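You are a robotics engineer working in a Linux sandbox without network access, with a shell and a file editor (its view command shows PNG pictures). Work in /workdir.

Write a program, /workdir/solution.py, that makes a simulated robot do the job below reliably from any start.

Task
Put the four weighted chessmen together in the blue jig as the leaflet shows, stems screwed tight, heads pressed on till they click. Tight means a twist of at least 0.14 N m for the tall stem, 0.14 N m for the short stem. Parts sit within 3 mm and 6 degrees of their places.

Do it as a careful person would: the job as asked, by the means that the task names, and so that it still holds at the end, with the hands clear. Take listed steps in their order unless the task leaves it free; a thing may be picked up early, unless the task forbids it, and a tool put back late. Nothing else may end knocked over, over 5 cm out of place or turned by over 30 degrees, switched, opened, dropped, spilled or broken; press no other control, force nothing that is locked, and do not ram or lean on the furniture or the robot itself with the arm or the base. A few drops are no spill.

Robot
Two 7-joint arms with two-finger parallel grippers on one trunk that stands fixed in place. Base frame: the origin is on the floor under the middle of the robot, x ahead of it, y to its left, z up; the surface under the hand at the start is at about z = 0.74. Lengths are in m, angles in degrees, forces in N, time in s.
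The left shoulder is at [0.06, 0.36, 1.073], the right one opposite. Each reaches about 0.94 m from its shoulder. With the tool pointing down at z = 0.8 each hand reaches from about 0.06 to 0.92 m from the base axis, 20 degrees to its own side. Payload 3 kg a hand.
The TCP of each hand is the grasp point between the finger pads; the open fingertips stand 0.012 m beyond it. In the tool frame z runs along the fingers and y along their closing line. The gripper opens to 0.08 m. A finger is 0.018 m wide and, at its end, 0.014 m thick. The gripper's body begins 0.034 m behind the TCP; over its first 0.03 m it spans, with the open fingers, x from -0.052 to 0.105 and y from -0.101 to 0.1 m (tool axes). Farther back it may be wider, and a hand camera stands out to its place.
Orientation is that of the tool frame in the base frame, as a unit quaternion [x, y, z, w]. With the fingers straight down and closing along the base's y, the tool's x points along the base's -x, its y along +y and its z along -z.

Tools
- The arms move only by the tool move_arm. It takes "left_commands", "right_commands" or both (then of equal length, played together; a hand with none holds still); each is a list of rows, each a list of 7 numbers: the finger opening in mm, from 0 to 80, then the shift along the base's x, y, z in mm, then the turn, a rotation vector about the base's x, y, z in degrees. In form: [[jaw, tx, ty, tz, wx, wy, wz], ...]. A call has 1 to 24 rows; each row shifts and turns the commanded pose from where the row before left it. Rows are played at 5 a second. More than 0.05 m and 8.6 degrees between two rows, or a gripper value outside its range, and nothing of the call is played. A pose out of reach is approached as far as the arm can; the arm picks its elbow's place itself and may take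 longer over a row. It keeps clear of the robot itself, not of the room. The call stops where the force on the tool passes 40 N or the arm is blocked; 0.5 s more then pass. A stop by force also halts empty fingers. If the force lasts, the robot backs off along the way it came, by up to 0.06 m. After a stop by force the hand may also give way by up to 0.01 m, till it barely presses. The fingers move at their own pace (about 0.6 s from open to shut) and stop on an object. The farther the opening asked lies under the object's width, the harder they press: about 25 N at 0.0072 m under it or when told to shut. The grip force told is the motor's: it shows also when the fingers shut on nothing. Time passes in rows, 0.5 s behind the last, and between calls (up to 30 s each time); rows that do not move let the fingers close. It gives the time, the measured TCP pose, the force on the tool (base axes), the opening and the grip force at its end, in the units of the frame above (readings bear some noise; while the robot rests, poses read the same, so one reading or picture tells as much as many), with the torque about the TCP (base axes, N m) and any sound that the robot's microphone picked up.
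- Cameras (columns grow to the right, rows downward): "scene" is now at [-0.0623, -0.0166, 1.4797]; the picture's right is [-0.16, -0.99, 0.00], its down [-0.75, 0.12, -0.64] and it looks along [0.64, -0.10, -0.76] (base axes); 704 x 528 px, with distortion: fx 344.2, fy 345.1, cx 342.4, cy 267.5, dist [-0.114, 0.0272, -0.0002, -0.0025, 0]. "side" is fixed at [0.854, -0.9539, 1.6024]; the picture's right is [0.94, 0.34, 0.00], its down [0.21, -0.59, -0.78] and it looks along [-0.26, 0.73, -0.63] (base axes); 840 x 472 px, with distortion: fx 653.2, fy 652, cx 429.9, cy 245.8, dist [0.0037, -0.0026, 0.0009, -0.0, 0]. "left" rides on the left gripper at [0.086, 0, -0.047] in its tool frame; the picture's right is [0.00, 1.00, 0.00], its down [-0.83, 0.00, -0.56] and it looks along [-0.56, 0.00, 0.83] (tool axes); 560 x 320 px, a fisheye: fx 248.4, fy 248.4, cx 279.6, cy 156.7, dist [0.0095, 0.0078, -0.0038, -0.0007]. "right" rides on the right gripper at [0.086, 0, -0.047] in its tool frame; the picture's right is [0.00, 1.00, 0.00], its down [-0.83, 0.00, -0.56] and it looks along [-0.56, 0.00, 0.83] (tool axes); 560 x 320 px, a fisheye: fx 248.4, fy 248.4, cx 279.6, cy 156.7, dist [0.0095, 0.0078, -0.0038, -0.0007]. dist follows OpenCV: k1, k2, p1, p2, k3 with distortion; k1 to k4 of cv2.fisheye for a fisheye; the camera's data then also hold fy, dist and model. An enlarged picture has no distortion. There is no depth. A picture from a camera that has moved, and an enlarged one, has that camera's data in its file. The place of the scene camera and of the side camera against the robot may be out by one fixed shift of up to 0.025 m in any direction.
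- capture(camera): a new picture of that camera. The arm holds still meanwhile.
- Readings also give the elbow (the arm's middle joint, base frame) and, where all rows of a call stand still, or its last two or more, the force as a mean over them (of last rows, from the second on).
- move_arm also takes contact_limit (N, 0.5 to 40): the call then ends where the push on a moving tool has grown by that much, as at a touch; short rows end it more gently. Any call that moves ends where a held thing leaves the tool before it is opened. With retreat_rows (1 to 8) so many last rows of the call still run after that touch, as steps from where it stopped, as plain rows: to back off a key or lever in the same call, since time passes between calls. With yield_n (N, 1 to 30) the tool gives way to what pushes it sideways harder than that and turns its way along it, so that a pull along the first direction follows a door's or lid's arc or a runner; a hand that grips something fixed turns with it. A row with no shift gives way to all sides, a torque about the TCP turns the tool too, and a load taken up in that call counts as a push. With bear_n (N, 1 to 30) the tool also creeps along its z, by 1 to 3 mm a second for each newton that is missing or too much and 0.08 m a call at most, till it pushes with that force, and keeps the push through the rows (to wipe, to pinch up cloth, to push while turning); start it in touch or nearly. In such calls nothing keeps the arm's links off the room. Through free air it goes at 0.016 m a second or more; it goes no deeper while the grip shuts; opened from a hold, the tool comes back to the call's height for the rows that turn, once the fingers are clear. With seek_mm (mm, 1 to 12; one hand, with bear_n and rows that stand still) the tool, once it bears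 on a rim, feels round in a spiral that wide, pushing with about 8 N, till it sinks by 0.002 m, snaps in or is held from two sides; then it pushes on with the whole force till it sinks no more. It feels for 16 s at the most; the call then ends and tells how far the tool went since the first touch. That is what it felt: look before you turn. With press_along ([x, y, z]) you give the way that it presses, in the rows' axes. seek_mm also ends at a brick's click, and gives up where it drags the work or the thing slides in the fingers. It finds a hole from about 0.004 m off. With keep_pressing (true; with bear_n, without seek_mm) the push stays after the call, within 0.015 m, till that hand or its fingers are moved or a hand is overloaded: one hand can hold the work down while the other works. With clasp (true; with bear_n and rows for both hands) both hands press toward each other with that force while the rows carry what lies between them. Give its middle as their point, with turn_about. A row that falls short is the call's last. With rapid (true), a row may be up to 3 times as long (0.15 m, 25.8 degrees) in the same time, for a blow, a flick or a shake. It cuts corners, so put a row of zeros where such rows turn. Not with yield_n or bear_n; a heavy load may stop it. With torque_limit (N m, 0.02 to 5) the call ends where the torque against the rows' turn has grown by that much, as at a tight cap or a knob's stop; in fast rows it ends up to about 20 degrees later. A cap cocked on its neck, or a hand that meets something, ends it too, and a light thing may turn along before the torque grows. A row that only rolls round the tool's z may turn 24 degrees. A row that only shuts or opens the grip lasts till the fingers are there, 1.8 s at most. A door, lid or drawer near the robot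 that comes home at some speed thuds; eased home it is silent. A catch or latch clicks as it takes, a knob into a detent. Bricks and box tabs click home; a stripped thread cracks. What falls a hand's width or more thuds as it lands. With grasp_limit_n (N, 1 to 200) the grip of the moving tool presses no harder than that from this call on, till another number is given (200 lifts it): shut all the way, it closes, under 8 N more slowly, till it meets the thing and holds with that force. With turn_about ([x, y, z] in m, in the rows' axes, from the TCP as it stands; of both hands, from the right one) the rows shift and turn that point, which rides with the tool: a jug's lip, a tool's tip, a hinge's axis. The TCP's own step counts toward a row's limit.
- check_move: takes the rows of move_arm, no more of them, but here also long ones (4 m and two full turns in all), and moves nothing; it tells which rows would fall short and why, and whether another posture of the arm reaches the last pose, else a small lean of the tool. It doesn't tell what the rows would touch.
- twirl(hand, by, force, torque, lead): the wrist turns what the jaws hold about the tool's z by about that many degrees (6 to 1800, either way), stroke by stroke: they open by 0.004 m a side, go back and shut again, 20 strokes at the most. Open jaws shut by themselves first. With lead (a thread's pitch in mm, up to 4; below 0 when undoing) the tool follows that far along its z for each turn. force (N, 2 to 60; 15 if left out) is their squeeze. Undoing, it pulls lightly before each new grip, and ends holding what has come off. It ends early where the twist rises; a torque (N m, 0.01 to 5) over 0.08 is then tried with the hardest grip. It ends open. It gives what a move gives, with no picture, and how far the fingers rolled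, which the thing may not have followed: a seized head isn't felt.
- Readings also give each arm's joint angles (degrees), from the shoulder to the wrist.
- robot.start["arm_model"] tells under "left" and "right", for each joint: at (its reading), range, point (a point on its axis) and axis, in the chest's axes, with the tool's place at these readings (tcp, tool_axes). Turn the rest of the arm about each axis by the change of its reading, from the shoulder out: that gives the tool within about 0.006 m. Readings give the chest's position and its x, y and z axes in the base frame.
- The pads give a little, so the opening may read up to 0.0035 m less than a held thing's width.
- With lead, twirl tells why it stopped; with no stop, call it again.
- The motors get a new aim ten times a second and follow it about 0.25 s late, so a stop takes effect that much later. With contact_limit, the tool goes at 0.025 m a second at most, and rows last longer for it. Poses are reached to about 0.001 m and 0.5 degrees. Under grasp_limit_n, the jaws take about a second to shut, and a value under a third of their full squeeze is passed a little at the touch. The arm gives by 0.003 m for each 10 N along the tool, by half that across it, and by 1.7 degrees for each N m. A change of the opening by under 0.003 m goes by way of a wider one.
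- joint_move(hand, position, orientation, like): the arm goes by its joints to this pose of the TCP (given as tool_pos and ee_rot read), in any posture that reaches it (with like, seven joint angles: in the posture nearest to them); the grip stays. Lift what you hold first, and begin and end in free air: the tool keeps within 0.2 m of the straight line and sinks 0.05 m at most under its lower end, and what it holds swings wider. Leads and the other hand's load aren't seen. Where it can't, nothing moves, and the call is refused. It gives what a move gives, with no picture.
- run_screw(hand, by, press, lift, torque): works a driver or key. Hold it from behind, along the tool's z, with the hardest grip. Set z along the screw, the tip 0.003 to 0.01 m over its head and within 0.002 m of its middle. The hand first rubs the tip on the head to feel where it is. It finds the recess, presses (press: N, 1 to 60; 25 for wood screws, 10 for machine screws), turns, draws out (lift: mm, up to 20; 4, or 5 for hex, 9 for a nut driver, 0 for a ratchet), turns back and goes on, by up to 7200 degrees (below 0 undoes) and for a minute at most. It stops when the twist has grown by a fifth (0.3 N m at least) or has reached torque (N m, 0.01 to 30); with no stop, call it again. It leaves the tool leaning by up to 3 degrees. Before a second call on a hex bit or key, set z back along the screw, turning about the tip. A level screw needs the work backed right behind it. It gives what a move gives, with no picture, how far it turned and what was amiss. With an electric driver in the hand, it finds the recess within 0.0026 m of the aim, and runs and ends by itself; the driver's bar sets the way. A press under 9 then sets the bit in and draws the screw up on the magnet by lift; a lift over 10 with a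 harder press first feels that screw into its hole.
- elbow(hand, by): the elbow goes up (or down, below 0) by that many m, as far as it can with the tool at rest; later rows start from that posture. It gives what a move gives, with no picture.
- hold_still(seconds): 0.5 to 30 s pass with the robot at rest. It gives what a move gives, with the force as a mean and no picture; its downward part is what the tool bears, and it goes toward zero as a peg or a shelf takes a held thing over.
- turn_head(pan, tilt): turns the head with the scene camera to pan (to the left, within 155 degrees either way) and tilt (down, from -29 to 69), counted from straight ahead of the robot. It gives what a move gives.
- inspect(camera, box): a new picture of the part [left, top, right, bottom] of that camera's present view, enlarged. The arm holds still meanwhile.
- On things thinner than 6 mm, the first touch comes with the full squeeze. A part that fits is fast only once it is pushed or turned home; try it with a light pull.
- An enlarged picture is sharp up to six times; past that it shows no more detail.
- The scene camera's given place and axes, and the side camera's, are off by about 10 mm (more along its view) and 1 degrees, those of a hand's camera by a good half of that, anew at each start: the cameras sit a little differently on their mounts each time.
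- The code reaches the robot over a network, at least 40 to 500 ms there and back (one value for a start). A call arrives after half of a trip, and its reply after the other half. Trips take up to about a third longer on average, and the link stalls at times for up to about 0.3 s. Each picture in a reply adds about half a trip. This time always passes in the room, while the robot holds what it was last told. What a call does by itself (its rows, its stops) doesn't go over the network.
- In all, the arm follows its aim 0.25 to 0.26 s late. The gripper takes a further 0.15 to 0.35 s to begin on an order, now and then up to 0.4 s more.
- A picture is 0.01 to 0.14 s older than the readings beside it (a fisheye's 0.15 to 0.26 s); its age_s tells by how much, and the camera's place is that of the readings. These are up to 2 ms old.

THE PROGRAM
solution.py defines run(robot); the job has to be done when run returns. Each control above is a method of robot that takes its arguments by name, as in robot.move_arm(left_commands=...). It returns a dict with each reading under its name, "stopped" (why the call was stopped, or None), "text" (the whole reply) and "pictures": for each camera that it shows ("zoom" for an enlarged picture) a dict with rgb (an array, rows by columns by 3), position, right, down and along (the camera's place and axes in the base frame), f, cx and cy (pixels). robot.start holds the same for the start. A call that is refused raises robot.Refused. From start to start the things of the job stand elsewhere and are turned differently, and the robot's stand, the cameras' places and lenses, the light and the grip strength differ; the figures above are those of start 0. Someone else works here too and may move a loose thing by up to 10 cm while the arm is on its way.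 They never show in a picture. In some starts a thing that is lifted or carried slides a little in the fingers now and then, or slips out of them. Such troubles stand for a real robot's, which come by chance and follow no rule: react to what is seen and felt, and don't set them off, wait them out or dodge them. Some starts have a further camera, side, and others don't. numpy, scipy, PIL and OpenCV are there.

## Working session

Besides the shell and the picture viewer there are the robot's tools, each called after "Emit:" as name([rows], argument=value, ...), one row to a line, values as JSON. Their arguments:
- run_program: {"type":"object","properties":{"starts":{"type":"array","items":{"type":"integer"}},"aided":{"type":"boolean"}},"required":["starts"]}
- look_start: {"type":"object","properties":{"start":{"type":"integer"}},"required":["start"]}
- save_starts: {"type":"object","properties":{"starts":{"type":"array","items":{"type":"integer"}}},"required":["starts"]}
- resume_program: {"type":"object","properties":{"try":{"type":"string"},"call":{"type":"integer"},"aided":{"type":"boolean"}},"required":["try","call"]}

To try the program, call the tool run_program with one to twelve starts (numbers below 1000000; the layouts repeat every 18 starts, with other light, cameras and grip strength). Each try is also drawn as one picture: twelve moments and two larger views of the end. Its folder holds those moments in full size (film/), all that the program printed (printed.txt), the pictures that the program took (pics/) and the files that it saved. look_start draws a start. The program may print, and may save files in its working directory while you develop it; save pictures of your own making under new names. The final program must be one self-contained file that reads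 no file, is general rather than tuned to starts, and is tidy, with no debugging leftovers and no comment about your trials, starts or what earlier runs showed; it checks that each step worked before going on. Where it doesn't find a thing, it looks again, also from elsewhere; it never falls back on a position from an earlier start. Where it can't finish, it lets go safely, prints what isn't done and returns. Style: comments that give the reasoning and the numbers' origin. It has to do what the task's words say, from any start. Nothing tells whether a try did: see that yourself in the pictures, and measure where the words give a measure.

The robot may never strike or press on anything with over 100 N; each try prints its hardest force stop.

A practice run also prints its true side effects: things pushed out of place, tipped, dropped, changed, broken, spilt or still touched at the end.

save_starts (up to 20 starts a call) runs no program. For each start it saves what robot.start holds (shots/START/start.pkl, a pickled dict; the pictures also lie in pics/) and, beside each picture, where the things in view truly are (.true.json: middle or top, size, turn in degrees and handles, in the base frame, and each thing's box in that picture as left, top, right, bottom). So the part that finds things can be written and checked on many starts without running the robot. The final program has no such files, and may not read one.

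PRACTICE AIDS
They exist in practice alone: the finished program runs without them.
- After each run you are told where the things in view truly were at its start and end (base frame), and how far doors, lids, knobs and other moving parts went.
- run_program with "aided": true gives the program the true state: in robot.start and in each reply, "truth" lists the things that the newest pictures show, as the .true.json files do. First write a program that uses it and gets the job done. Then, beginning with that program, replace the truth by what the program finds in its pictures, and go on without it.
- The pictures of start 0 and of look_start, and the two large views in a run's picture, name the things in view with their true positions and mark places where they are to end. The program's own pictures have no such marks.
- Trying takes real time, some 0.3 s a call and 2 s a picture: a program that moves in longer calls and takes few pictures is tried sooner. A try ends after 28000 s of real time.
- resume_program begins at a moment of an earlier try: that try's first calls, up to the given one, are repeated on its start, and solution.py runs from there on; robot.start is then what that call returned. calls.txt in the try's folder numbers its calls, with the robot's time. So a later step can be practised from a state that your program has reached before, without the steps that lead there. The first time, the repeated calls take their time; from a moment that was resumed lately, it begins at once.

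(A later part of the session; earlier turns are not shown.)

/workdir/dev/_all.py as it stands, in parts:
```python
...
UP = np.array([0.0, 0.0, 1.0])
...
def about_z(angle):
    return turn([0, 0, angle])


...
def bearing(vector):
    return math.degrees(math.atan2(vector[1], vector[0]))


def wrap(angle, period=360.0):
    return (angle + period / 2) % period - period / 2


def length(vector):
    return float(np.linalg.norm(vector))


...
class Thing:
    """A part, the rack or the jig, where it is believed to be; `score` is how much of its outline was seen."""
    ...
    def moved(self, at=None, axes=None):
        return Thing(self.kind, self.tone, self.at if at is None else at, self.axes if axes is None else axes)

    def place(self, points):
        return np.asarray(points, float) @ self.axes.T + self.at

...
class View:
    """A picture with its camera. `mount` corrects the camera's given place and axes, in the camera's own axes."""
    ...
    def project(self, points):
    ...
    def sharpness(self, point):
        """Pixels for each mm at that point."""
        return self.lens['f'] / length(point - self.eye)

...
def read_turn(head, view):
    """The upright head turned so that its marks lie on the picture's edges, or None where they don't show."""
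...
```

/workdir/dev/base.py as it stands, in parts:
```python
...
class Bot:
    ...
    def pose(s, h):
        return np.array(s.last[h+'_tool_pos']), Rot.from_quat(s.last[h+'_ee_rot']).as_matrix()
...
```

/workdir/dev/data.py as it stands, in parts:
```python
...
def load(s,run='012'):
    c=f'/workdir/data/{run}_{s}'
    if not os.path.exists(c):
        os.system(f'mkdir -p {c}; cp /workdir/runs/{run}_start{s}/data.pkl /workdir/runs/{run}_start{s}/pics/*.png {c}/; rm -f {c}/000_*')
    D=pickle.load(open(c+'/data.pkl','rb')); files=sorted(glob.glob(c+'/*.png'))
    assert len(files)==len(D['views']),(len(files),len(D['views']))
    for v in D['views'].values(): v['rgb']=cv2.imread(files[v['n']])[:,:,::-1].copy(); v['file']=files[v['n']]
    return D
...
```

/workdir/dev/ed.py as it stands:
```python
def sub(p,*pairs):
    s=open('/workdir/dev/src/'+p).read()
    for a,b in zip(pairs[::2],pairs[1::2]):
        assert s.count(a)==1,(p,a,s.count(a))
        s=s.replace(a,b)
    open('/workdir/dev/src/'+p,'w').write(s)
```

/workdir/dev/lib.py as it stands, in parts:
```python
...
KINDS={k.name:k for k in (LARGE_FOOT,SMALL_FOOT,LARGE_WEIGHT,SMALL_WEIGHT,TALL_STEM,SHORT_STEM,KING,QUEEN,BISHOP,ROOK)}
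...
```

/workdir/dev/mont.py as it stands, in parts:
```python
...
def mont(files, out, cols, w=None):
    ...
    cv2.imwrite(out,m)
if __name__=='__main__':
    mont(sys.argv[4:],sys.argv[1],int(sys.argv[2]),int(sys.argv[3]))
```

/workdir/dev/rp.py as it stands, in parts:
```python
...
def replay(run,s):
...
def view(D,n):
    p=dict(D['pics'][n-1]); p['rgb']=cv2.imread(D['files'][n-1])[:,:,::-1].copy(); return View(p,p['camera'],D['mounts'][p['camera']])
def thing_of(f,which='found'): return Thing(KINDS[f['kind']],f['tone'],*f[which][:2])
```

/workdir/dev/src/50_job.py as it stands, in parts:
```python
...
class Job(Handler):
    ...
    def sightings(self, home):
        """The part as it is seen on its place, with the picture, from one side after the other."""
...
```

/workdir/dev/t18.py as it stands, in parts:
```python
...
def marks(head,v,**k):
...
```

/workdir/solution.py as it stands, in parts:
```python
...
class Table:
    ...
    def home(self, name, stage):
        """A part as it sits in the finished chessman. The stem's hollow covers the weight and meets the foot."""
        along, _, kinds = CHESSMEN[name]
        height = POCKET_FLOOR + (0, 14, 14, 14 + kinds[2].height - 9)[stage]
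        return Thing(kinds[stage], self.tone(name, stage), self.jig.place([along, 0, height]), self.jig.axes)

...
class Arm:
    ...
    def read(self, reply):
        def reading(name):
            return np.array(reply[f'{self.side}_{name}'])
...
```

```bash
cd /workdir && cat dev/rp.py; cat dev/src/*_dev.py | head -150; ls dev
```

```text
from lib import *
import pickle,glob,os
def replay(run,s):
    d=f'/workdir/data/{run}/{s}'; D=pickle.load(open(d+'/data.pkl','rb'))
    files=[f for f in sorted(glob.glob(d+'/pics/*.png'),key=lambda f:int(os.path.basename(f).split('_')[0])) if not os.path.basename(f).startswith('000_')]
    assert len(files)==len(D['pics']),(len(files),len(D['pics']))
    D['files']=files
    if 'mounts' not in D:
        m={c:np.zeros(6) for c in ('scene','left','right')}; D['mounts']=m
        n=next(i for i,p in enumerate(D['pics']) if i>12 and (p['camera']=='scene' or p.get('name')=='zoom'))
        V=[view(D,i+1) for i in range(n)]; V=[v for i,v in enumerate(V) if i<9 or v.lens.get('model')=='fisheye']
        j=calibrate(spot_jig(V[0],740),V[1:],m); D['jig']=(j.at,j.axes); pickle.dump(D,open(d+'/data.pkl','wb'))
    return D
def view(D,n):
    p=dict(D['pics'][n-1]); p['rgb']=cv2.imread(D['files'][n-1])[:,:,::-1].copy(); return View(p,p['camera'],D['mounts'][p['camera']])
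def thing_of(f,which='found'): return Thing(KINDS[f['kind']],f['tone'],*f[which][:2])


# DEV-BEGIN
import pickle, traceback, time
np.set_printoptions(suppress=True, precision=1, linewidth=250)
FAULTS = {}
DEV = dict(log=None, t=0.0, n=0, truth=[], fits=[], pics=[], tables=[], faults=FAULTS)
def note(*a):
    if DEV['log']: print('%6.1f' % DEV['t'], *[round(float(v), 2) if isinstance(v, (float, np.floating)) else v for v in a], file=DEV['log'], flush=True)
def dev_start(robot):
    DEV['log'] = open('log.txt', 'w'); DEV['cpu'] = time.process_time()
def dev_crash():
    note('CRASH', traceback.format_exc()); print('CRASH', traceback.format_exc()[-300:]); return ['crash']
def dev_end():
    note('END cpu', time.process_time() - DEV['cpu'], 'pictures', DEV['n']); dev_dump()
def dev_dump():
    pickle.dump(dict(fits=DEV['fits'], pics=DEV['pics'], tables=DEV['tables'], exams=DEV.get('exams', []), mounts=DEV.get('mounts'), jig=DEV.get('jig')), open('data.pkl', 'wb'))
def dev_reply(arm, r):
    DEV['t'] = r.get('time_s', DEV['t'])
    if r.get('truth'): DEV['truth'] = r['truth']
    extra = [l[:150] for l in r.get('text', '').split('\n') if l and not l.startswith(('left_', 'right_', 'time_s', 'chest', 'head pan', 'right joints', 'left joints', 'stops so'))]
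    note('  .', arm.side[0], arm.pose, 'F', arm.force, 'Tz', round(float(arm.torque[2]), 2), 'o', round(arm.opening, 1), 'q', arm.joints[[2, 3, 6]].round(), extra or '')
def dev_picture(r, name, camera):
    DEV['n'] += 1
    DEV['truth'] = r.get('truth', [])
    DEV['pics'].append(dict({k: v for k, v in r['pictures'][name].items() if k != 'rgb'}, camera=camera, t=DEV['t'], truth=DEV['truth']))
    if DEV['n'] % 40 == 0: dev_dump()
def dev_fit(tag, guess, found, view, hand=None):
    T = [t for t in DEV['truth'] if t['name'].replace('steel ', '') == guess.kind.name]
    t = min(T, key=lambda t: length(np.array(t['centre']) * 1000 - guess.centre), default=None)
    mid = lambda th: th.place(UP * th.kind.height / 2)
    true = '' if t is None else ('true-found', np.array(t['centre']) * 1000 - mid(found), 'yaw', round(float(wrap(t['yaw'] - found.yaw, found.kind.period or 360))), 'tilt', t['tilt'])
    d = mid(found) - mid(guess)
    note(tag, str(guess), 'pic', DEV['n'], 'score', found.score, 'moved', d if hand is None else d @ hand.axes, turn_between(guess.axes, found.axes) @ (np.eye(3) if hand is None else hand.axes), *true)
    DEV['fits'].append(dict(tag=tag, kind=guess.kind.name, tone=guess.tone, guess=(guess.at, guess.axes), found=(found.at, found.axes, found.score), n=DEV['n'], eye=view.eye, axes=view.axes, truth=t, tool=None if hand is None else (hand.at, hand.axes)))
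def dev_stock(job):
    W = job.table; DEV['mounts'], DEV['jig'] = job.cameras.mounts, (W.jig.at, W.jig.axes)
    note('stock', len(W.loose), 'weakest', [f'{t} {t.at.round()} {t.tilt:.0f} {t.score:.2f}' for t in W.loose if t.score < 0.62 or t.tilt > 5], 'rack', W.rack and round(W.rack.score, 2), 'missing', [(k.name, t) for k, t in W.missing()])
    DEV['tables'].append(dict(n=DEV['n'], jig=DEV['jig'], rack=W.rack and (W.rack.at, W.rack.axes), built=W.built_over, furn=W.furniture.astype(np.float32), loose=[(t.kind.name, t.tone, t.at, t.axes) for t in W.loose], seated={k: len(v) for k, v in W.seated.items()}))
def dev_examined(job, spot, count, fits):
    near = best_first(f for f in fits if length(f.centre[:2] - spot) < 60)[:1]
    T = [t for t in DEV['truth'] if near and t['name'].replace('steel ', '') == near[0].kind.name]
    t = min(T, key=lambda t: length(np.array(t['centre']) * 1000 - near[0].centre), default=None)
    note('examined', spot, 'pic', DEV['n'], count, *[f'{f} {f.centre} tilt {f.tilt:.0f} score {f.score:.2f}' for f in near], *(['true-found', np.array(t['centre']) * 1000 - near[0].place(UP * near[0].kind.height / 2), 'tilt', t['tilt']] if t else []))
    DEV.setdefault('exams', []).append(dict(spot=spot, n=DEV['n'], count=count, table=len(DEV['tables']) - 1))
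def dev_fault(job, where, hand, home):
    todo = DEV['faults'].pop((where, str(home)), None)
    if todo is None: return
    note('FAULT', where, str(home), todo); print('FAULT', where, home, todo)
    if todo != 'raise':
        if any(todo): hand.follow([hand.pose + [*todo, 0, 0]], 10)
        hand.let_go(hand.grip.opening)
    raise Trouble('injected')
# DEV-END
# DEV-BEGIN
import os, re
DROPS = {}
def dev_drops():
    start = int(re.findall(r'\d+', os.path.basename(os.getcwd()))[-1]) if re.findall(r'start\d+', os.getcwd()) else 0
    return start, DROPS.get(start)
_insert, _work, _unseated = Job.insert, Job.work, Table.unseated
def dev_insert(self, hand, home):
    start, stages = dev_drops()
    key = (str(home), round(home.at[1]))
    if stages and home.kind.role in stages and key not in DEV.setdefault('dropped', set()):
        DEV['dropped'].add(key); rng = np.random.default_rng([start, len(DEV['dropped'])]); room = Room(self.table)
        for _ in range(30):
            local = self.table.jig.local(home.at) + [rng.uniform(-60, 60), rng.uniform(-50, 60), 0]
            pose = best_placing(room, hand.grip, home, True)[1]
            pose[:3] += self.table.jig.place(local) - home.at - UP * 30; pose[4] = rng.uniform(-10, 10)
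            with contextlib.suppress(NoWay):
                hand.travel(room, pose); break
        note('DROP', str(home), self.table.jig.local(hand.part().at))
        hand.set_jaw(hand.opening + 10); hand.rest(); hand.set_jaw(0)
        raise Trouble('injected drop')
    return _insert(self, hand, home)
def dev_unseated(self):
    wanted = _unseated(self)
    for lost in DEV.get('lost', []): wanted.remove(lost)
    return wanted
def dev_work(self):
    start, stages = dev_drops()
    if not stages: return _work(self)
    self.persist(self.survey); given_up = set(); roles = ['foot', 'weight', 'stem', 'head']
    for stage, name in itertools.product(range(1 + max(map(roles.index, stages))), CHESSMEN):
        if name in given_up: continue
        home, began = self.table.home(name, stage), DEV['t']
        for tries in range(5):
            try:
                if tries or self.in_doubt: self.free_hands()
                self.install(name, stage); note('RESULT ok', str(home), tries, round(DEV['t'] - began)); break
            except (Trouble, self.robot.Refused, ValueError, cv2.error) as trouble:
                note('TROUBLE', name, stage, trouble if isinstance(trouble, Trouble) else traceback.format_exc()); self.in_doubt = True
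        else:
            note('RESULT lost', str(home)); print('lost', home); given_up.add(name); self.brought_home = False
            self.free_hands(); self.use(None); self.cameras.capture('scene')
            DEV.setdefault('lost', []).append((home.kind, home.tone))
            for t in DEV['truth']:
                c = np.array(t['centre']) * 1000
                if t['name'].replace('steel ', '') == home.kind.name and not any(length(p.place(UP * p.kind.height / 2) - c) < 6 for p in self.table.parts() if (p.kind, p.tone) != (home.kind, home.tone) or p not in self.table.loose):
                    r = max(home.kind.radius, home.kind.height / 2)
                    self.table.furniture = np.vstack([self.table.furniture, block(np.arange(-r, r, 3) + c[0], np.arange(-r, r, 3) + c[1], [t['foot_top_z'][1] * 1000])])
Job.insert, Job.work, Table.unseated = dev_insert, dev_work, dev_unseated
# DEV-END
_all.py
base.py
build.py
c1.py
conv16.py
data.py
e1.py
e2.py
e3.py
e4.py
e5.py
e6.py
e7.py
e8.py
ed.py
final_029.py
hand_old.py
jigfit.py
k008.npy
keep.sh
lg.sh
lib.py
mk_tables.py
mk_tables2.py
mock.py
mont.py
rect.py
rp.py
showlog.sh
src
src_v1
src_v2
src_v3
src_v4
src_v5
src_v6
t1.py
t10.py
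t11.py
t12.py
t13.py
t14.py
t15.py
t16.py
t17.py
t18.py
t19.py
t2.py
t20.py
t21.py
t22.py
t3.py
t30.py
t31.py
t32.py
t33.py
t34.py
t35.py
t36.py
t37.py
t38.py
t39.py
t4.py
t40.py
t41.py
t42.py
t43.py
t44.py
t45.py
t46.py
t47.py
t48.py
t49.py
t5.py
t6.py
t7.py
t8.py
t9.py
truth.py
```

```bash
cd /workdir/dev && cat > t50.py <<'E'
from rp import *
import multiprocessing as mp
def job(rs):
    run,s=rs
    try: D=replay(run,s)
    except Exception as e: return []
    out=[]
    for f in D['fits']:
        if f['tag'] not in ('at home',) or not f['kind'].endswith('head') or f['truth'] is None: continue
        if f['found'][2]<0.45: continue
        th=thing_of(f)
        if length(np.array(f['truth']['centre'])*1000-th.place(UP*th.kind.height/2))>4.5: continue
        v=view(D,f['n'])
        if v.lens.get('model')=='fisheye': continue
        out.append(dict(run=run,s=s,n=f['n'],kind=f['kind'],tone=f['tone'],found=f['found'],truth=f['truth'],lens=v.lens,camera=v.camera,mount=D['mounts'][v.camera],eye=f['eye'],axes=f['axes']))
    return out
if __name__=='__main__':
    L=[(r,s) for r in ('016','017','018','026','027','028','032') for s in sorted(os.listdir('/workdir/data/'+r))]
    with mp.Pool(6) as p: R=sum(p.map(job,L),[])
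    import collections; print(collections.Counter(r['kind'] for r in R))
    pickle.dump(R,open('/tmp/heads.pkl','wb'))
E
nproc; OMP_NUM_THREADS=1 timeout 500 python3 t50.py; ls -la /tmp/heads.pkl; cat mont.py
```

```text
2
import sys, cv2, numpy as np
def mont(files, out, cols, w=None):
    ims=[cv2.imread(f) if isinstance(f,str) else f for f in files]
    if w: ims=[cv2.resize(i,(w,int(i.shape[0]*w/i.shape[1])),interpolation=cv2.INTER_AREA) for i in ims]
    H=max(i.shape[0] for i in ims); W=max(i.shape[1] for i in ims)
    rows=(len(ims)+cols-1)//cols
    m=np.zeros((rows*H,cols*W,3),np.uint8)
    for k,i in enumerate(ims):
        m[k//cols*H:k//cols*H+i.shape[0],k%cols*W:k%cols*W+i.shape[1]]=i
        if isinstance(files[k],str): cv2.putText(m,files[k].split('/')[-1][:-4],(k%cols*W+4,k//cols*H+14),0,0.45,(0,0,255),1)
    cv2.imwrite(out,m)
if __name__=='__main__':
    mont(sys.argv[4:],sys.argv[1],int(sys.argv[2]),int(sys.argv[3]))multiprocessing.pool.RemoteTraceback: 
"""
Traceback (most recent call last):
  File "/workdir/dev/t50.py", line 8, in job
    for f in D['fits']:
             ~^^^^^^^^
KeyError: 'fits'
"""

The above exception was the direct cause of the following exception:

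Traceback (most recent call last):
  File "/workdir/dev/t50.py", line 19, in <module>
    with mp.Pool(6) as p: R=sum(p.map(job,L),[])
                                ~~~~~^^^^^^^
KeyError: 'fits'
ls: cannot access '/tmp/heads.pkl': No such file or directory
```

```bash
cd /workdir/dev && sed -i "s/for f in D\['fits'\]:/for f in D.get('fits',[]):/; s/mp.Pool(6)/mp.Pool(2)/" t50.py && OMP_NUM_THREADS=1 timeout 550 python3 t50.py; ls -la /tmp/heads.pkl; ls /workdir/data/*
```

```text
Counter({'bishop head': 210, 'king head': 109, 'rook head': 96, 'queen head': 96})
-rw-r--r-- 1 agent agent 482372826 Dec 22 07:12 /tmp/heads.pkl
/workdir/data/cal012.pkl
/workdir/data/tables.pkl

/workdir/data/012_0:
008_scene.png
009_zoom.png
010_zoom.png
011_zoom.png
012_zoom.png
013_zoom.png
014_zoom.png
015_zoom.png
016_zoom.png
020_left.png
021_zoom.png
025_zoom.png
028_zoom.png
032_zoom.png
035_zoom.png
039_left.png
040_zoom.png
041_zoom.png
045_left.png
046_zoom.png
047_zoom.png
050_left.png
051_zoom.png
052_zoom.png
056_left.png
057_zoom.png
058_zoom.png
064_right.png
065_zoom.png
068_zoom.png
072_zoom.png
076_zoom.png
079_zoom.png
083_right.png
084_zoom.png
085_zoom.png
088_right.png
090_zoom.png
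091_zoom.png
094_right.png
095_zoom.png
096_zoom.png
100_right.png
101_zoom.png
102_zoom.png
data.pkl

/workdir/data/012_1:
008_scene.png
009_zoom.png
010_zoom.png
011_zoom.png
012_zoom.png
013_zoom.png
014_zoom.png
015_zoom.png
016_zoom.png
020_left.png
021_zoom.png
025_zoom.png
028_zoom.png
032_zoom.png
036_left.png
037_zoom.png
038_zoom.png
042_left.png
043_zoom.png
044_zoom.png
048_left.png
049_zoom.png
050_zoom.png
054_left.png
055_zoom.png
056_zoom.png
062_right.png
063_zoom.png
067_zoom.png
071_zoom.png
074_zoom.png
078_zoom.png
081_zoom.png
085_right.png
086_zoom.png
087_zoom.png
091_right.png
092_zoom.png
093_zoom.png
096_right.png
098_zoom.png
099_zoom.png
102_right.png
103_zoom.png
104_zoom.png
data.pkl

/workdir/data/012_10:
008_scene.png
009_zoom.png
010_zoom.png
011_zoom.png
012_zoom.png
013_zoom.png
014_zoom.png
015_zoom.png
016_zoom.png
020_left.png
021_zoom.png
025_zoom.png
028_zoom.png
032_zoom.png
035_zoom.png
039_left.png
040_zoom.png
041_zoom.png
045_left.png
046_zoom.png
047_zoom.png
050_left.png
051_zoom.png
052_zoom.png
056_left.png
057_zoom.png
058_zoom.png
064_right.png
065_zoom.png
068_zoom.png
072_zoom.png
075_zoom.png
079_zoom.png
082_right.png
083_zoom.png
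084_zoom.png
088_right.png
089_zoom.png
090_zoom.png
093_right.png
094_zoom.png
095_zoom.png
099_right.png
100_zoom.png
101_zoom.png
data.pkl

/workdir/data/012_11:
008_scene.png
009_zoom.png
010_zoom.png
011_zoom.png
012_zoom.png
013_zoom.png
014_zoom.png
015_zoom.png
016_zoom.png
020_left.png
021_zoom.png
025_zoom.png
028_zoom.png
032_zoom.png
035_zoom.png
039_left.png
040_zoom.png
041_zoom.png
045_left.png
046_zoom.png
047_zoom.png
050_left.png
051_zoom.png
052_zoom.png
056_left.png
057_zoom.png
058_zoom.png
065_right.png
066_zoom.png
070_zoom.png
073_zoom.png
077_zoom.png
080_zoom.png
084_right.png
085_zoom.png
086_zoom.png
090_right.png
091_zoom.png
092_zoom.png
095_right.png
096_zoom.png
097_zoom.png
101_right.png
102_zoom.png
103_zoom.png
data.pkl

/workdir/data/012_12:
008_scene.png
009_zoom.png
010_zoom.png
011_zoom.png
012_zoom.png
013_zoom.png
014_zoom.png
015_zoom.png
016_zoom.png
020_left.png
021_zoom.png
025_zoom.png
029_zoom.png
032_zoom.png
036_zoom.png
039_zoom.png
043_left.png
044_zoom.png
045_zoom.png
049_left.png
050_zoom.png
051_zoom.png
054_left.png
055_zoom.png
057_zoom.png
060_left.png
061_zoom.png
062_zoom.png
069_right.png
070_zoom.png
074_zoom.png
077_zoom.png
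081_zoom.png
085_right.png
086_zoom.png
087_zoom.png
090_right.png
091_zoom.png
093_zoom.png
096_right.png
097_zoom.png
098_zoom.png
102_right.png
103_zoom.png
104_zoom.png
data.pkl

/workdir/data/012_15:
008_scene.png
009_zoom.png
010_zoom.png
011_zoom.png
012_zoom.png
013_zoom.png
014_zoom.png
015_zoom.png
016_zoom.png
020_left.png
021_zoom.png
024_zoom.png
028_zoom.png
031_zoom.png
035_left.png
036_zoom.png
037_zoom.png
040_left.png
041_zoom.png
042_zoom.png
046_left.png
047_zoom.png
048_zoom.png
051_left.png
052_zoom.png
053_zoom.png
060_right.png
061_zoom.png
064_zoom.png
068_zoom.png
071_zoom.png
075_zoom.png
078_zoom.png
082_right.png
083_zoom.png
084_zoom.png
087_right.png
088_zoom.png
089_zoom.png
093_right.png
094_zoom.png
095_zoom.png
098_right.png
099_zoom.png
100_zoom.png
data.pkl

/workdir/data/012_16:
008_scene.png
009_zoom.png
010_zoom.png
011_zoom.png
012_zoom.png
013_zoom.png
014_zoom.png
015_zoom.png
016_zoom.png
020_left.png
021_zoom.png
025_zoom.png
028_zoom.png
032_zoom.png
036_left.png
037_zoom.png
038_zoom.png
041_left.png
042_zoom.png
044_zoom.png
047_left.png
048_zoom.png
049_zoom.png
053_left.png
054_zoom.png
055_zoom.png
061_right.png
062_zoom.png
066_zoom.png
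070_zoom.png
074_zoom.png
077_zoom.png
081_zoom.png
085_right.png
086_zoom.png
087_zoom.png
090_right.png
091_zoom.png
093_zoom.png
096_right.png
097_zoom.png
098_zoom.png
102_right.png
103_zoom.png
104_zoom.png
data.pkl

/workdir/data/012_17:
008_scene.png
009_zoom.png
010_zoom.png
011_zoom.png
012_zoom.png
013_zoom.png
014_zoom.png
015_zoom.png
016_zoom.png
020_left.png
021_zoom.png
024_zoom.png
028_zoom.png
031_zoom.png
035_zoom.png
038_zoom.png
042_left.png
043_zoom.png
044_zoom.png
047_left.png
048_zoom.png
049_zoom.png
053_left.png
054_zoom.png
055_zoom.png
059_left.png
060_zoom.png
061_zoom.png
067_right.png
068_zoom.png
072_zoom.png
075_zoom.png
079_zoom.png
082_right.png
083_zoom.png
084_zoom.png
088_right.png
089_zoom.png
090_zoom.png
094_right.png
095_zoom.png
096_zoom.png
099_right.png
100_zoom.png
101_zoom.png
data.pkl

/workdir/data/012_2:
008_scene.png
009_zoom.png
010_zoom.png
011_zoom.png
012_zoom.png
013_zoom.png
014_zoom.png
015_zoom.png
016_zoom.png
020_left.png
021_zoom.png
025_zoom.png
028_zoom.png
032_zoom.png
036_left.png
037_zoom.png
038_zoom.png
042_left.png
043_zoom.png
044_zoom.png
048_left.png
049_zoom.png
050_zoom.png
054_left.png
055_zoom.png
056_zoom.png
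062_right.png
063_zoom.png
067_zoom.png
071_zoom.png
074_zoom.png
078_zoom.png
082_zoom.png
086_right.png
087_zoom.png
088_zoom.png
091_right.png
093_zoom.png
094_zoom.png
097_right.png
098_zoom.png
100_zoom.png
103_right.png
104_zoom.png
106_zoom.png
data.pkl

/workdir/data/012_3:
008_scene.png
009_zoom.png
010_zoom.png
011_zoom.png
012_zoom.png
013_zoom.png
014_zoom.png
015_zoom.png
016_zoom.png
020_left.png
021_zoom.png
025_zoom.png
028_zoom.png
032_zoom.png
035_zoom.png
039_left.png
040_zoom.png
041_zoom.png
045_left.png
046_zoom.png
047_zoom.png
050_left.png
051_zoom.png
052_zoom.png
056_left.png
057_zoom.png
058_zoom.png
064_right.png
065_zoom.png
069_zoom.png
072_zoom.png
076_zoom.png
079_zoom.png
083_right.png
084_zoom.png
085_zoom.png
089_right.png
090_zoom.png
091_zoom.png
094_right.png
095_zoom.png
096_zoom.png
100_right.png
101_zoom.png
102_zoom.png
data.pkl

/workdir/data/012_6:
008_scene.png
009_zoom.png
010_zoom.png
011_zoom.png
012_zoom.png
013_zoom.png
014_zoom.png
015_zoom.png
016_zoom.png
020_left.png
021_zoom.png
025_zoom.png
029_zoom.png
032_zoom.png
036_zoom.png
039_zoom.png
043_left.png
044_zoom.png
045_zoom.png
049_left.png
050_zoom.png
051_zoom.png
055_left.png
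056_zoom.png
057_zoom.png
060_left.png
061_zoom.png
062_zoom.png
069_right.png
070_zoom.png
074_zoom.png
077_zoom.png
081_zoom.png
084_right.png
086_zoom.png
087_zoom.png
090_right.png
091_zoom.png
092_zoom.png
096_right.png
097_zoom.png
098_zoom.png
102_right.png
103_zoom.png
104_zoom.png
data.pkl

/workdir/data/012_8:
008_scene.png
009_zoom.png
010_zoom.png
011_zoom.png
012_zoom.png
013_zoom.png
014_zoom.png
015_zoom.png
016_zoom.png
020_left.png
021_zoom.png
025_zoom.png
028_zoom.png
032_zoom.png
036_zoom.png
039_left.png
040_zoom.png
041_zoom.png
045_left.png
046_zoom.png
047_zoom.png
051_left.png
052_zoom.png
053_zoom.png
057_left.png
058_zoom.png
059_zoom.png
065_right.png
066_zoom.png
070_zoom.png
074_zoom.png
078_zoom.png
081_zoom.png
085_zoom.png
089_right.png
090_zoom.png
091_zoom.png
094_right.png
096_zoom.png
097_zoom.png
100_right.png
101_zoom.png
103_zoom.png
106_right.png
107_zoom.png
108_zoom.png
data.pkl

/workdir/data/013:
0
10
15
8

/workdir/data/014:
1
12
16
17
2
4
5
8

/workdir/data/016:
11
13
14
18
26
3
33
6
7
9

/workdir/data/017:
13
15
26
3
7
9

/workdir/data/018:
109
110
112
113
118
120
124
125

/workdir/data/026:
198
201
204
205
206
207
209
211

/workdir/data/027:
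212
213
214
215
217
218
220
221
226
228

/workdir/data/028:
230
231
232
237
239
242
244
246
248
251

/workdir/data/032:
1000
1002
1012
1013
1014
1015
1016
1017
1018
1020
1022
1025
```

```bash
cd /workdir/dev && cat > t51.py <<'E'
from rp import *
R=pickle.load(open('/tmp/heads.pkl','rb'))
def vw(r):
    v=View(r['lens'],r['camera'],r['mount']); v.eye,v.axes=r['eye'],r['axes']; return v
def head(r): return Thing(KINDS[r['kind']],r['tone'],*r['found'][:2])
def crop(r,h=20,size=300,marks=None):
    v=vw(r); th=head(r); c=v.project(th.place(UP*th.kind.height*0.75)); half=h*v.sharpness(th.at)
    s=size/(2*half); M=np.array([[s,0,size/2-s*c[0]],[0,s,size/2-s*c[1]]])
    im=cv2.warpAffine(r['lens']['rgb'][:,:,::-1].copy(),M,(size,size),flags=cv2.INTER_CUBIC)
    if marks is not None:
        p=v.project(th.moved(axes=about_z(marks)).place(th.kind.marks[:,:3]))*s+M[:,2]
        for u in p: cv2.circle(im,(int(round(u[0])),int(round(u[1]))),0,(0,0,255),-1)
    return im
if __name__=='__main__':
    res=[]
    for i,r in enumerate(R):
        th=head(r); t=read_turn(th,vw(r)); per=th.kind.period or 360
        rel=wrap(r['truth']['yaw']-bearing(vw(r).eye-th.at),360)
        res.append((i,r['kind'],None if t is None else wrap(t.yaw-r['truth']['yaw'],per),rel))
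    pickle.dump(res,open('/tmp/res0.pkl','wb'))
    for k in ('king head','queen head','bishop head','rook head'):
        e=np.array([x[2] for x in res if x[1]==k and x[2] is not None]); print(k,len(e),'none',sum(x[1]==k and x[2] is None for x in res),'sd',e.std().round(2),'max',abs(e).max().round(1))
        for x in res:
            if x[1]==k and x[2] is not None and abs(x[2])>2.5: print('  ',x[0],R[x[0]]['run'],R[x[0]]['s'],R[x[0]]['n'],'err',round(x[2],1),'rel',round(x[3]))
E
OMP_NUM_THREADS=1 timeout 550 python3 t51.py
```

```text
king head 109 none 0 sd 2.33 max 14.0
   82 018 124 349 err -3.0 rel 161
   83 018 124 351 err -3.0 rel 162
   155 026 207 191 err -8.0 rel 138
   257 027 226 233 err -4.0 rel -166
   280 028 230 172 err 6.0 rel -133
   395 032 1002 203 err -14.0 rel -156
   419 032 1013 156 err 3.0 rel -107
   431 032 1014 167 err -7.0 rel 138
   432 032 1014 169 err -8.0 rel 138
   434 032 1014 173 err 7.0 rel 161
   510 032 1025 166 err -3.0 rel 170
queen head 96 none 0 sd 0.83 max 2.0
bishop head 126 none 84 sd 178.09 max 180.0
   3 017 15 150 err 172.0 rel 127
   4 017 15 152 err 179.0 rel 94
   5 017 15 154 err 178.0 rel 30
   12 017 26 204 err 177.0 rel 118
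   13 017 26 206 err 177.0 rel 119
   14 017 26 208 err 179.0 rel 38
   21 018 109 184 err -180.0 rel 0
   22 018 109 186 err -180.0 rel 1
   23 018 109 188 err -178.0 rel -27
   30 018 110 146 err -180.0 rel 92
   31 018 110 148 err 179.0 rel 91
   32 018 110 150 err 179.0 rel 41
   41 018 112 167 err 180.0 rel 64
   42 018 112 169 err 171.0 rel 128
   44 018 112 173 err 178.0 rel 95
   46 018 112 177 err 179.0 rel 95
   55 018 118 183 err 179.0 rel 76
   57 018 118 187 err 179.0 rel 74
   65 018 120 149 err -179.0 rel -48
   66 018 120 151 err -179.0 rel -48
   69 018 120 157 err 178.0 rel 36
   78 018 124 321 err 179.0 rel -5
   79 018 124 323 err -179.0 rel -35
   88 018 125 190 err 179.0 rel 122
   89 018 125 192 err -180.0 rel 122
   90 018 125 194 err -179.0 rel 58
   97 026 198 183 err 179.0 rel 63
   98 026 198 185 err -180.0 rel 62
   99 026 198 187 err -180.0 rel 6
   108 026 201 187 err 179.0 rel 43
   109 026 201 189 err 179.0 rel 48
   116 026 204 163 err -180.0 rel -77
   117 026 204 165 err -179.0 rel -77
   119 026 204 169 err -180.0 rel 89
   128 026 205 168 err -179.0 rel -31
   130 026 205 172 err -180.0 rel 104
   138 026 206 152 err 179.0 rel 108
   139 026 206 154 err 178.0 rel 108
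   140 026 206 156 err 178.0 rel 35
   149 026 207 169 err -178.0 rel -4
   152 026 207 175 err -179.0 rel -52
   161 026 209 141 err 179.0 rel 84
   162 026 209 143 err -179.0 rel -78
   170 026 211 137 err -179.0 rel 5
   171 026 211 139 err -179.0 rel 4
   172 026 211 141 err -179.0 rel -15
   181 027 213 294 err 179.0 rel 50
   182 027 213 296 err -180.0 rel 90
   191 027 214 169 err 179.0 rel 28
   192 027 214 171 err -180.0 rel -30
   202 027 215 190 err -180.0 rel 56
   203 027 215 192 err -180.0 rel 52
   210 027 217 163 err -179.0 rel 2
   211 027 217 165 err -179.0 rel 2
   212 027 217 167 err -179.0 rel -24
   219 027 218 166 err 178.0 rel 79
   220 027 218 168 err 177.0 rel 78
   221 027 218 170 err 179.0 rel 44
   228 027 220 141 err -179.0 rel 92
   229 027 220 143 err -180.0 rel 90
   230 027 220 145 err 174.0 rel 127
   232 027 220 149 err 179.0 rel 92
   234 027 220 153 err 179.0 rel 93
   241 027 221 142 err -180.0 rel -17
   242 027 221 144 err -180.0 rel -17
   243 027 221 146 err -179.0 rel -24
   250 027 226 209 err 179.0 rel 74
   251 027 226 211 err -180.0 rel 76
   253 027 226 215 err 179.0 rel 70
   262 027 228 185 err -179.0 rel -89
   263 027 228 187 err 180.0 rel -88
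   266 027 228 193 err 179.0 rel 37
   275 028 230 152 err -179.0 rel 112
   277 028 230 156 err 179.0 rel 89
   286 028 231 152 err -179.0 rel 93
   287 028 231 154 err 179.0 rel 88
   296 028 232 168 err -180.0 rel 11
   297 028 232 170 err -179.0 rel -35
   306 028 237 181 err -180.0 rel 44
   307 028 237 183 err 179.0 rel 49
   314 028 239 179 err -179.0 rel -35
   315 028 239 181 err -179.0 rel -35
   316 028 239 183 err -179.0 rel -27
   323 028 242 180 err -180.0 rel 21
   324 028 242 182 err -180.0 rel 20
   325 028 242 184 err 179.0 rel 34
   334 028 244 160 err -180.0 rel 69
   336 028 244 164 err -180.0 rel 68
   343 028 246 181 err 180.0 rel -48
   344 028 246 183 err 180.0 rel -49
   346 028 246 187 err 174.0 rel 124
   348 028 246 191 err 179.0 rel 75
   350 028 246 195 err -180.0 rel 75
   359 028 248 152 err -180.0 rel 81
   361 028 248 156 err -180.0 rel 87
   370 028 251 168 err 179.0 rel 88
   371 028 251 170 err -180.0 rel 54
   380 032 1000 154 err 179.0 rel 85
   382 032 1000 158 err -179.0 rel 68
   389 032 1002 176 err -179.0 rel -20
   390 032 1002 178 err -179.0 rel -20
   392 032 1002 182 err 178.0 rel 120
   401 032 1012 200 err 180.0 rel 47
   403 032 1012 204 err -176.0 rel -53
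   405 032 1012 208 err 178.0 rel 88
   407 032 1012 212 err 178.0 rel 87
   414 032 1013 136 err -180.0 rel -15
   415 032 1013 138 err -180.0 rel -16
   416 032 1013 140 err -179.0 rel -23
   426 032 1014 147 err -178.0 rel -41
   428 032 1014 151 err -180.0 rel 92
   442 032 1015 170 err -178.0 rel -49
   444 032 1015 174 err 179.0 rel 101
   451 032 1016 186 err 179.0 rel 18
   452 032 1016 188 err 179.0 rel 19
   461 032 1017 163 err 179.0 rel 87
   462 032 1017 165 err 179.0 rel 64
   470 032 1018 203 err -180.0 rel 72
   471 032 1018 205 err -180.0 rel 73
   473 032 1018 209 err -180.0 rel 68
   482 032 1020 175 err -179.0 rel 0
   485 032 1020 181 err -180.0 rel 36
   494 032 1022 152 err 179.0 rel 112
   496 032 1022 156 err -180.0 rel 89
   505 032 1025 146 err 179.0 rel 71
   506 032 1025 148 err -180.0 rel 53
rook head 96 none 0 sd 0.48 max 1.0
```

```bash
cd /workdir/dev && cat > t52.py <<'E'
from t51 import *
ims=[]
for i in (155,280,395,431,432,434,257,82):
    r=R[i]; t=read_turn(head(r),vw(r))
    ims+= [crop(r,16,330),crop(r,16,330,t.yaw)]
mont(ims,'/tmp/m.png',4)
E
OMP_NUM_THREADS=1 python3 t52.py
```

```text
(no output)
```

View /tmp/m.png

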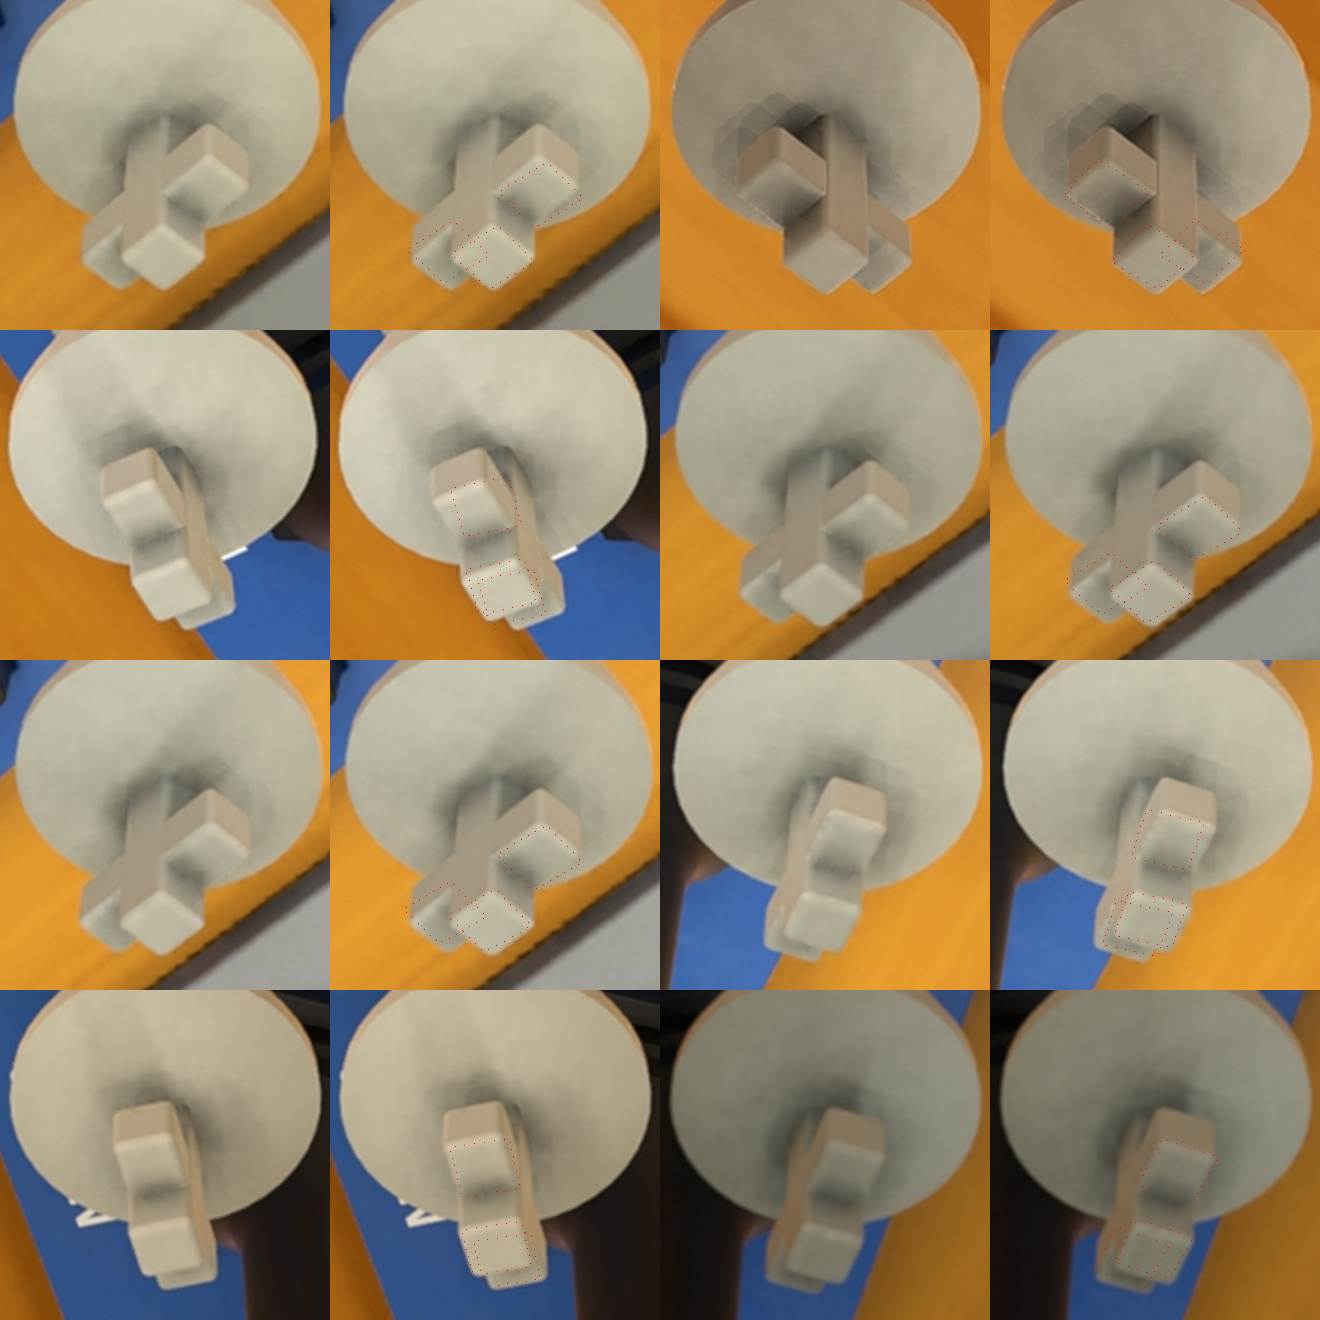

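```bash
cd /workdir/dev && cat > t53.py <<'E'
import pickle,numpy as np
res=pickle.load(open('/tmp/res0.pkl','rb'))
w=lambda a,p:(a+p/2)%p-p/2
print('king: angle between view and bar')
for lo in range(0,90,15):
    e=np.array([x[2] for x in res if x[1]=='king head' and lo<=abs(w(x[3],180))<lo+15])
    print(lo,len(e),*( [e.mean().round(1),e.std().round(1),abs(e).max().round(1)] if len(e) else []))
print('bishop')
for lo in range(-180,180,20):
    a=[x[2] for x in res if x[1]=='bishop head' and lo<=x[3]<lo+20]
    e=np.array([w(v+180,360) for v in a if v is not None])
    print(lo,len(a),len(e),*( [e.mean().round(1),e.std().round(1),abs(e).max().round(1)] if len(e) else []))
E
python3 t53.py; cd ..; grep -n "def look_at" -A32 solution.py; grep -n "def sightings" -A16 solution.py; grep -n "def middle_yaw" -A8 solution.py; grep -n "def home" -A14 solution.py; sed -n 1927,1975p solution.py
```

```text
king: angle between view and bar
0 22 -0.9 1.4 4.0
15 29 -0.6 3.1 14.0
30 9 -2.8 3.6 8.0
45 15 0.6 1.8 6.0
60 11 -0.3 1.4 3.0
75 23 0.0 0.8 2.0
bishop
-180 13 0
-160 12 0
-140 4 0
-120 0 0
-100 2 2 0.5 0.5 1.0
-80 3 3 0.7 0.5 1.0
-60 8 8 1.4 1.2 4.0
-40 11 11 1.0 0.4 2.0
-20 10 10 0.4 0.8 2.0
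0 10 10 0.3 0.8 1.0
20 10 10 -1.0 0.8 2.0
40 13 13 -0.4 0.6 1.0
60 20 20 -0.6 0.9 3.0
80 24 24 -0.6 0.8 2.0
100 8 8 -1.2 1.3 3.0
120 23 7 -4.6 3.3 9.0
140 13 0
160 26 0
1590:    def look_at(self, thing, grip):
1591-        hand = grip.hand
1592-        self.use(hand)
1593-        hand.jaw = grip.opening
1594-        hand.travel(Room(self.table), drawn_back(grip.pose))
1595-        return hand.look(thing)
1596-
1597-    def locate(self, part, grip):
1598-        """Fits the part in a close picture, right before it is taken."""
1599-        whole, close = self.look_at(part, grip)
1600-        self.close_views = [close]
1601-        self.check_unmoved(whole, part)
1602-        tip = 0.2 if part.tilt < 6 else 5
1603-        spin = 10 if part.kind.period or not is_upright(part) else 0.1
1604-        if part.tilt < 3:
1605-            part = self.table.grounded(part.moved(axes=about_z(part.yaw)))
1606-        found = fit(part, [close], [4, 4, 0.1 if part.tilt < 3 else 0.5, tip, tip, spin], (6, 3, 1.5, 1),
1607-                    greys=self.table.among_greys(part.centre))
1608-        if found.score < 0.4 or not tone_fits(found, [close]):
1609-            raise Trouble(f'the {part} is not where it was seen')
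1610-        if found.kind.role == 'head' and found.tilt < 3:
1611-            found = read_turn(found, close) or found
1612-        return self.table.grounded(found)
1613-
1614-    def close_on(self, part, grip):
1615-        hand = grip.hand
1616-        hand.jaw = grip.opening
1617-        hand.travel(Room(self.table), grip.pose)
1618-        hand.descend(grip.pose)
1619-        self.close_views = []
1620-        hand.set_jaw(0)
1621-        # The pads give by up to 3.5, and a hexagon taken by its corners may settle on its flats.
1622-        if not max(3, min(grip.width, part.kind.grip_width) - 5) < hand.opening < grip.width + 3:
1853:    def sightings(self, home):
1854-        """The part as it is seen on its place, with the picture, from one side after the other."""
1855-        hand = next((hand for hand in self.hands if not hand.parked and length(hand.at[:2] - home.at[:2]) < 20),
1856-                    self.nearer_hand(home.at))
1857-        role, middle = home.kind.role, hand.middle_yaw(home.at)
1858-        yaw = np.clip(hand.pose[3], middle - 120, middle + 120)
1859-        for spin in (0, 90, 180):
1860-            _, view = self.look_at(home, Grip(hand, home, middle + wrap(yaw + spin - middle, 270), 0))
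1861-            slack = [0.5, 0.5, 2, 0.3, 0.3, 5 if role == 'foot' else 0.1]
1862-            found = max((fit(home.moved(home.at + UP * height), [view], slack, greys=True)
1863-                         for height in range(0, FIRST_MEETS[role] + 1, 5)), key=lambda thing: thing.score)
1864-            # What lies below a missing part shares a third of its outline at most.
1865-            if found.score > 0.45 and tone_fits(found, [view]):
1866-                yield hand, found, view
1867-
1868-    def take_up_again(self, home):
1869-        """After a trouble, the hand to go on with if the part was left resting on its place, else None."""
958:    def middle_yaw(self, tcp):
959-        """The tool's yaw at that place with the last joint in the middle of its range."""
960-        return bearing(tcp - self.shoulder) + self.roll_sign * self.limits[6].mean()
961-
962-    def unwound(self, pose):
963-        """The same pose with the one count of its yaw that lies within the last joint's range."""
964-        middle = self.middle_yaw(pose[:3])
965-        return np.r_[pose[:3], middle + wrap(pose[3] - middle), pose[4]]
966-
761:    def home(self, name, stage):
762-        """A part as it sits in the finished chessman. The stem's hollow covers the weight and meets the foot."""
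763-        along, _, kinds = CHESSMEN[name]
764-        height = POCKET_FLOOR + (0, 14, 14, 14 + kinds[2].height - 9)[stage]
765-        return Thing(kinds[stage], self.tone(name, stage), self.jig.place([along, 0, height]), self.jig.axes)
766-
767-    def unseated(self):
768-        return [(kinds[stage], self.tone(name, stage)) for name, (_, _, kinds) in CHESSMEN.items()
769-                for stage in range(len(self.seated[name]), 4)]
770-
771-    def missing(self):
772-        wanted = self.unseated()
773-        for thing in self.loose:
774-            if (thing.kind, thing.tone) in wanted:
775-                wanted.remove((thing.kind, thing.tone))
                    raise Trouble(trouble) from trouble
                print(f'Trying again: {trouble}.')

    def last_look(self):
        """With both hands clear, checks from the head that all four still stand."""
        overview = self.look_from_head()[1]
        for name, (*_, head) in self.table.seated.items():
            view = self.cameras.enlarge(overview, head.centre + block(*[(-45, 45)] * 3))
            found = fit(head, [view], [2, 2, 2, 1, 1, 0.1], greys=True)
            if found.score < 0.3:
                self.flaws.append(f'the {name} is no longer seen standing in its pocket')

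    def work(self):
        """The leaflet's steps in their order: feet, weights, stems, heads."""
        self.persist(self.survey)
        for stage, name in itertools.product(range(4), CHESSMEN):
            self.persist(self.install, name, stage)
            if stage == 3:
                try:
                    self.persist(self.straighten, name)
                except Trouble as trouble:
                    self.flaws.append(str(trouble))
                    self.free_hands()
        self.persist(self.last_look)

    def stand_clear(self):
        with contextlib.suppress(Trouble, self.robot.Refused):
            self.free_hands()
            self.use(None)

    def report(self):
        if not self.table:
            return 'Not done: nothing is put together.'
        undone = [f'the {tone} {kind.name} is not in its place' for kind, tone in self.table.unseated()] + self.flaws
        if undone:
            return f'Not done: {"; ".join(undone)}.'
        twists = ', '.join(f'{name} {twist:.2f}' for name, twist in self.twists.items())
        return f'All four chessmen stand finished in the jig. The stems took a twist of (N m): {twists}.'


def run(robot):
    job = Job(robot)
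    try:
        job.work()
    except (Trouble, robot.Refused) as trouble:
        print(f'Giving up: {trouble}.')
    finally:
        job.stand_clear()
        print(job.report())
```

```bash
cd /workdir/dev && rm -rf src_v7 && cp -r src src_v7 && grep -n "def sightings" -A16 src/50_job.py && grep -n "def straighten" -A20 src/50_job.py && cat ed.py
```

```text
406:    def sightings(self, home):
407-        """The part as it is seen on its place, with the picture, from one side after the other."""
408-        hand = next((hand for hand in self.hands if not hand.parked and length(hand.at[:2] - home.at[:2]) < 20),
409-                    self.nearer_hand(home.at))
410-        role, middle = home.kind.role, hand.middle_yaw(home.at)
411-        yaw = np.clip(hand.pose[3], middle - 120, middle + 120)
412-        for spin in (0, 90, 180):
413-            _, view = self.look_at(home, Grip(hand, home, middle + wrap(yaw + spin - middle, 270), 0))
414-            slack = [0.5, 0.5, 2, 0.3, 0.3, 5 if role == 'foot' else 0.1]
415-            found = max((fit(home.moved(home.at + UP * height), [view], slack, greys=True)
416-                         for height in range(0, FIRST_MEETS[role] + 1, 5)), key=lambda thing: thing.score)
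417-            dev_fit('at home', home, found, view)  # DEV
418-            # What lies below a missing part shares a third of its outline at most.
419-            if found.score > 0.45 and tone_fits(found, [view]):
420-                yield hand, found, view
421-
422-    def take_up_again(self, home):
455:    def straighten(self, name):
456-        """Turns a head, which stays free to turn on its peg, till its marks face as in the leaflet."""
457-        home = self.table.home(name, 3)
458-        for _ in range(4):
459-            turned = ((hand, read_turn(found, view)) for hand, found, view in self.sightings(home))
460-            hand, head = next((seen for seen in turned if seen[1]), (None, None))
461-            if head is None:
462-                raise Trouble(f'the turn of the {home} cannot be seen')
463-            error = wrap(home.yaw - head.yaw, home.kind.period or 360)
464-            note('turn error', error, DEV['marks'])  # DEV
465-            if abs(error) < 3:
466-                return
467-            grip = Grip(hand, head, hand.middle_yaw(home.at) - error / 2, 0)
468-            self.close_on(head, grip)
469-            hand.follow(np.linspace(hand.pose, hand.pose + [0, 0, 0, error, 0], 3)[1:])
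470-            hand.leave(grip.opening)
471-        raise Trouble(f'the {home} does not stay turned as in the leaflet')
472-
473-    def persist(self, step, *arguments):
474-        """Tries a step up to eight times. A picture with nothing to fit shows as an error in the arithmetic."""
475-        for tries_left in range(7, -1, -1):
def sub(p,*pairs):
    s=open('/workdir/dev/src/'+p).read()
    for a,b in zip(pairs[::2],pairs[1::2]):
        assert s.count(a)==1,(p,a,s.count(a))
        s=s.replace(a,b)
    open('/workdir/dev/src/'+p,'w').write(s)
```

```bash
cd /workdir/dev && PYTHONPATH=. python3 - <<'E'
from ed import sub
sub('50_job.py',
'''    def sightings(self, home):
        """The part as it is seen on its place, with the picture, from one side after the other."""''',
'''    def sightings(self, home, first_yaw=None):
        """The part as it is seen on its place, with the picture, from one side after the other."""''',
'''        yaw = np.clip(hand.pose[3], middle - 120, middle + 120)
        for spin in (0, 90, 180):''',
'''        yaw = np.clip(hand.pose[3] if first_yaw is None else first_yaw, middle - 120, middle + 120)
        for spin in (0, 90, 180):''',
'''        home = self.table.home(name, 3)
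        for _ in range(4):
            turned = ((hand, read_turn(found, view)) for hand, found, view in self.sightings(home))
''',
'''        home = self.table.home(name, 3)
        # From the labels' side, 15 degrees toward the rook, neither an arm of the king's cross nor the bishop's
        # slit is hidden, which would spoil the reading.
        front = wrap(home.yaw - 90 + 15)
        for _ in range(4):
            turned = ((hand, read_turn(found, view)) for hand, found, view in self.sightings(home, front))
''')
E
cd /workdir && cat dev/build.py && python3 dev/build.py && grep -c DEV solution.py && python3 -c "import ast;ast.parse(open('solution.py').read())" && python3 - <<'E'
import pickle,glob,numpy as np
y=[]
for f in glob.glob('/workdir/data/0[23]*/*/data.pkl'):
    D=pickle.load(open(f,'rb'))
    if D.get('jig') is not None: y.append(np.degrees(np.arctan2(D['jig'][1][1,0],D['jig'][1][0,0])))
print(np.round(sorted(y)))
E
```

```text
import glob,sys,re
files=sorted(glob.glob('/workdir/dev/src/*.py'))
if 'final' in sys.argv: files=[f for f in files if not f.endswith('_dev.py')]
src=''.join(open(f).read() for f in files)
if 'final' in sys.argv:
    src=''.join(l for l in src.splitlines(True) if not l.rstrip().endswith('# DEV'))
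    assert 'DEV' not in src and 'dev_' not in src and 'note(' not in src
open('/workdir/solution.py','w').write(src)
compile(src,'solution.py','exec'); print(len(src.splitlines()),'lines')
2108 lines
57
[90. 90. 90. 90. 90. 90. 90. 90. 90. 90. 90. 90. 90. 90. 90. 90. 90. 90.
 90. 90. 90. 90. 90. 90. 90. 90. 90. 90. 90. 90. 90. 90. 90. 90. 90. 90.
 90. 90. 90. 90.]
```

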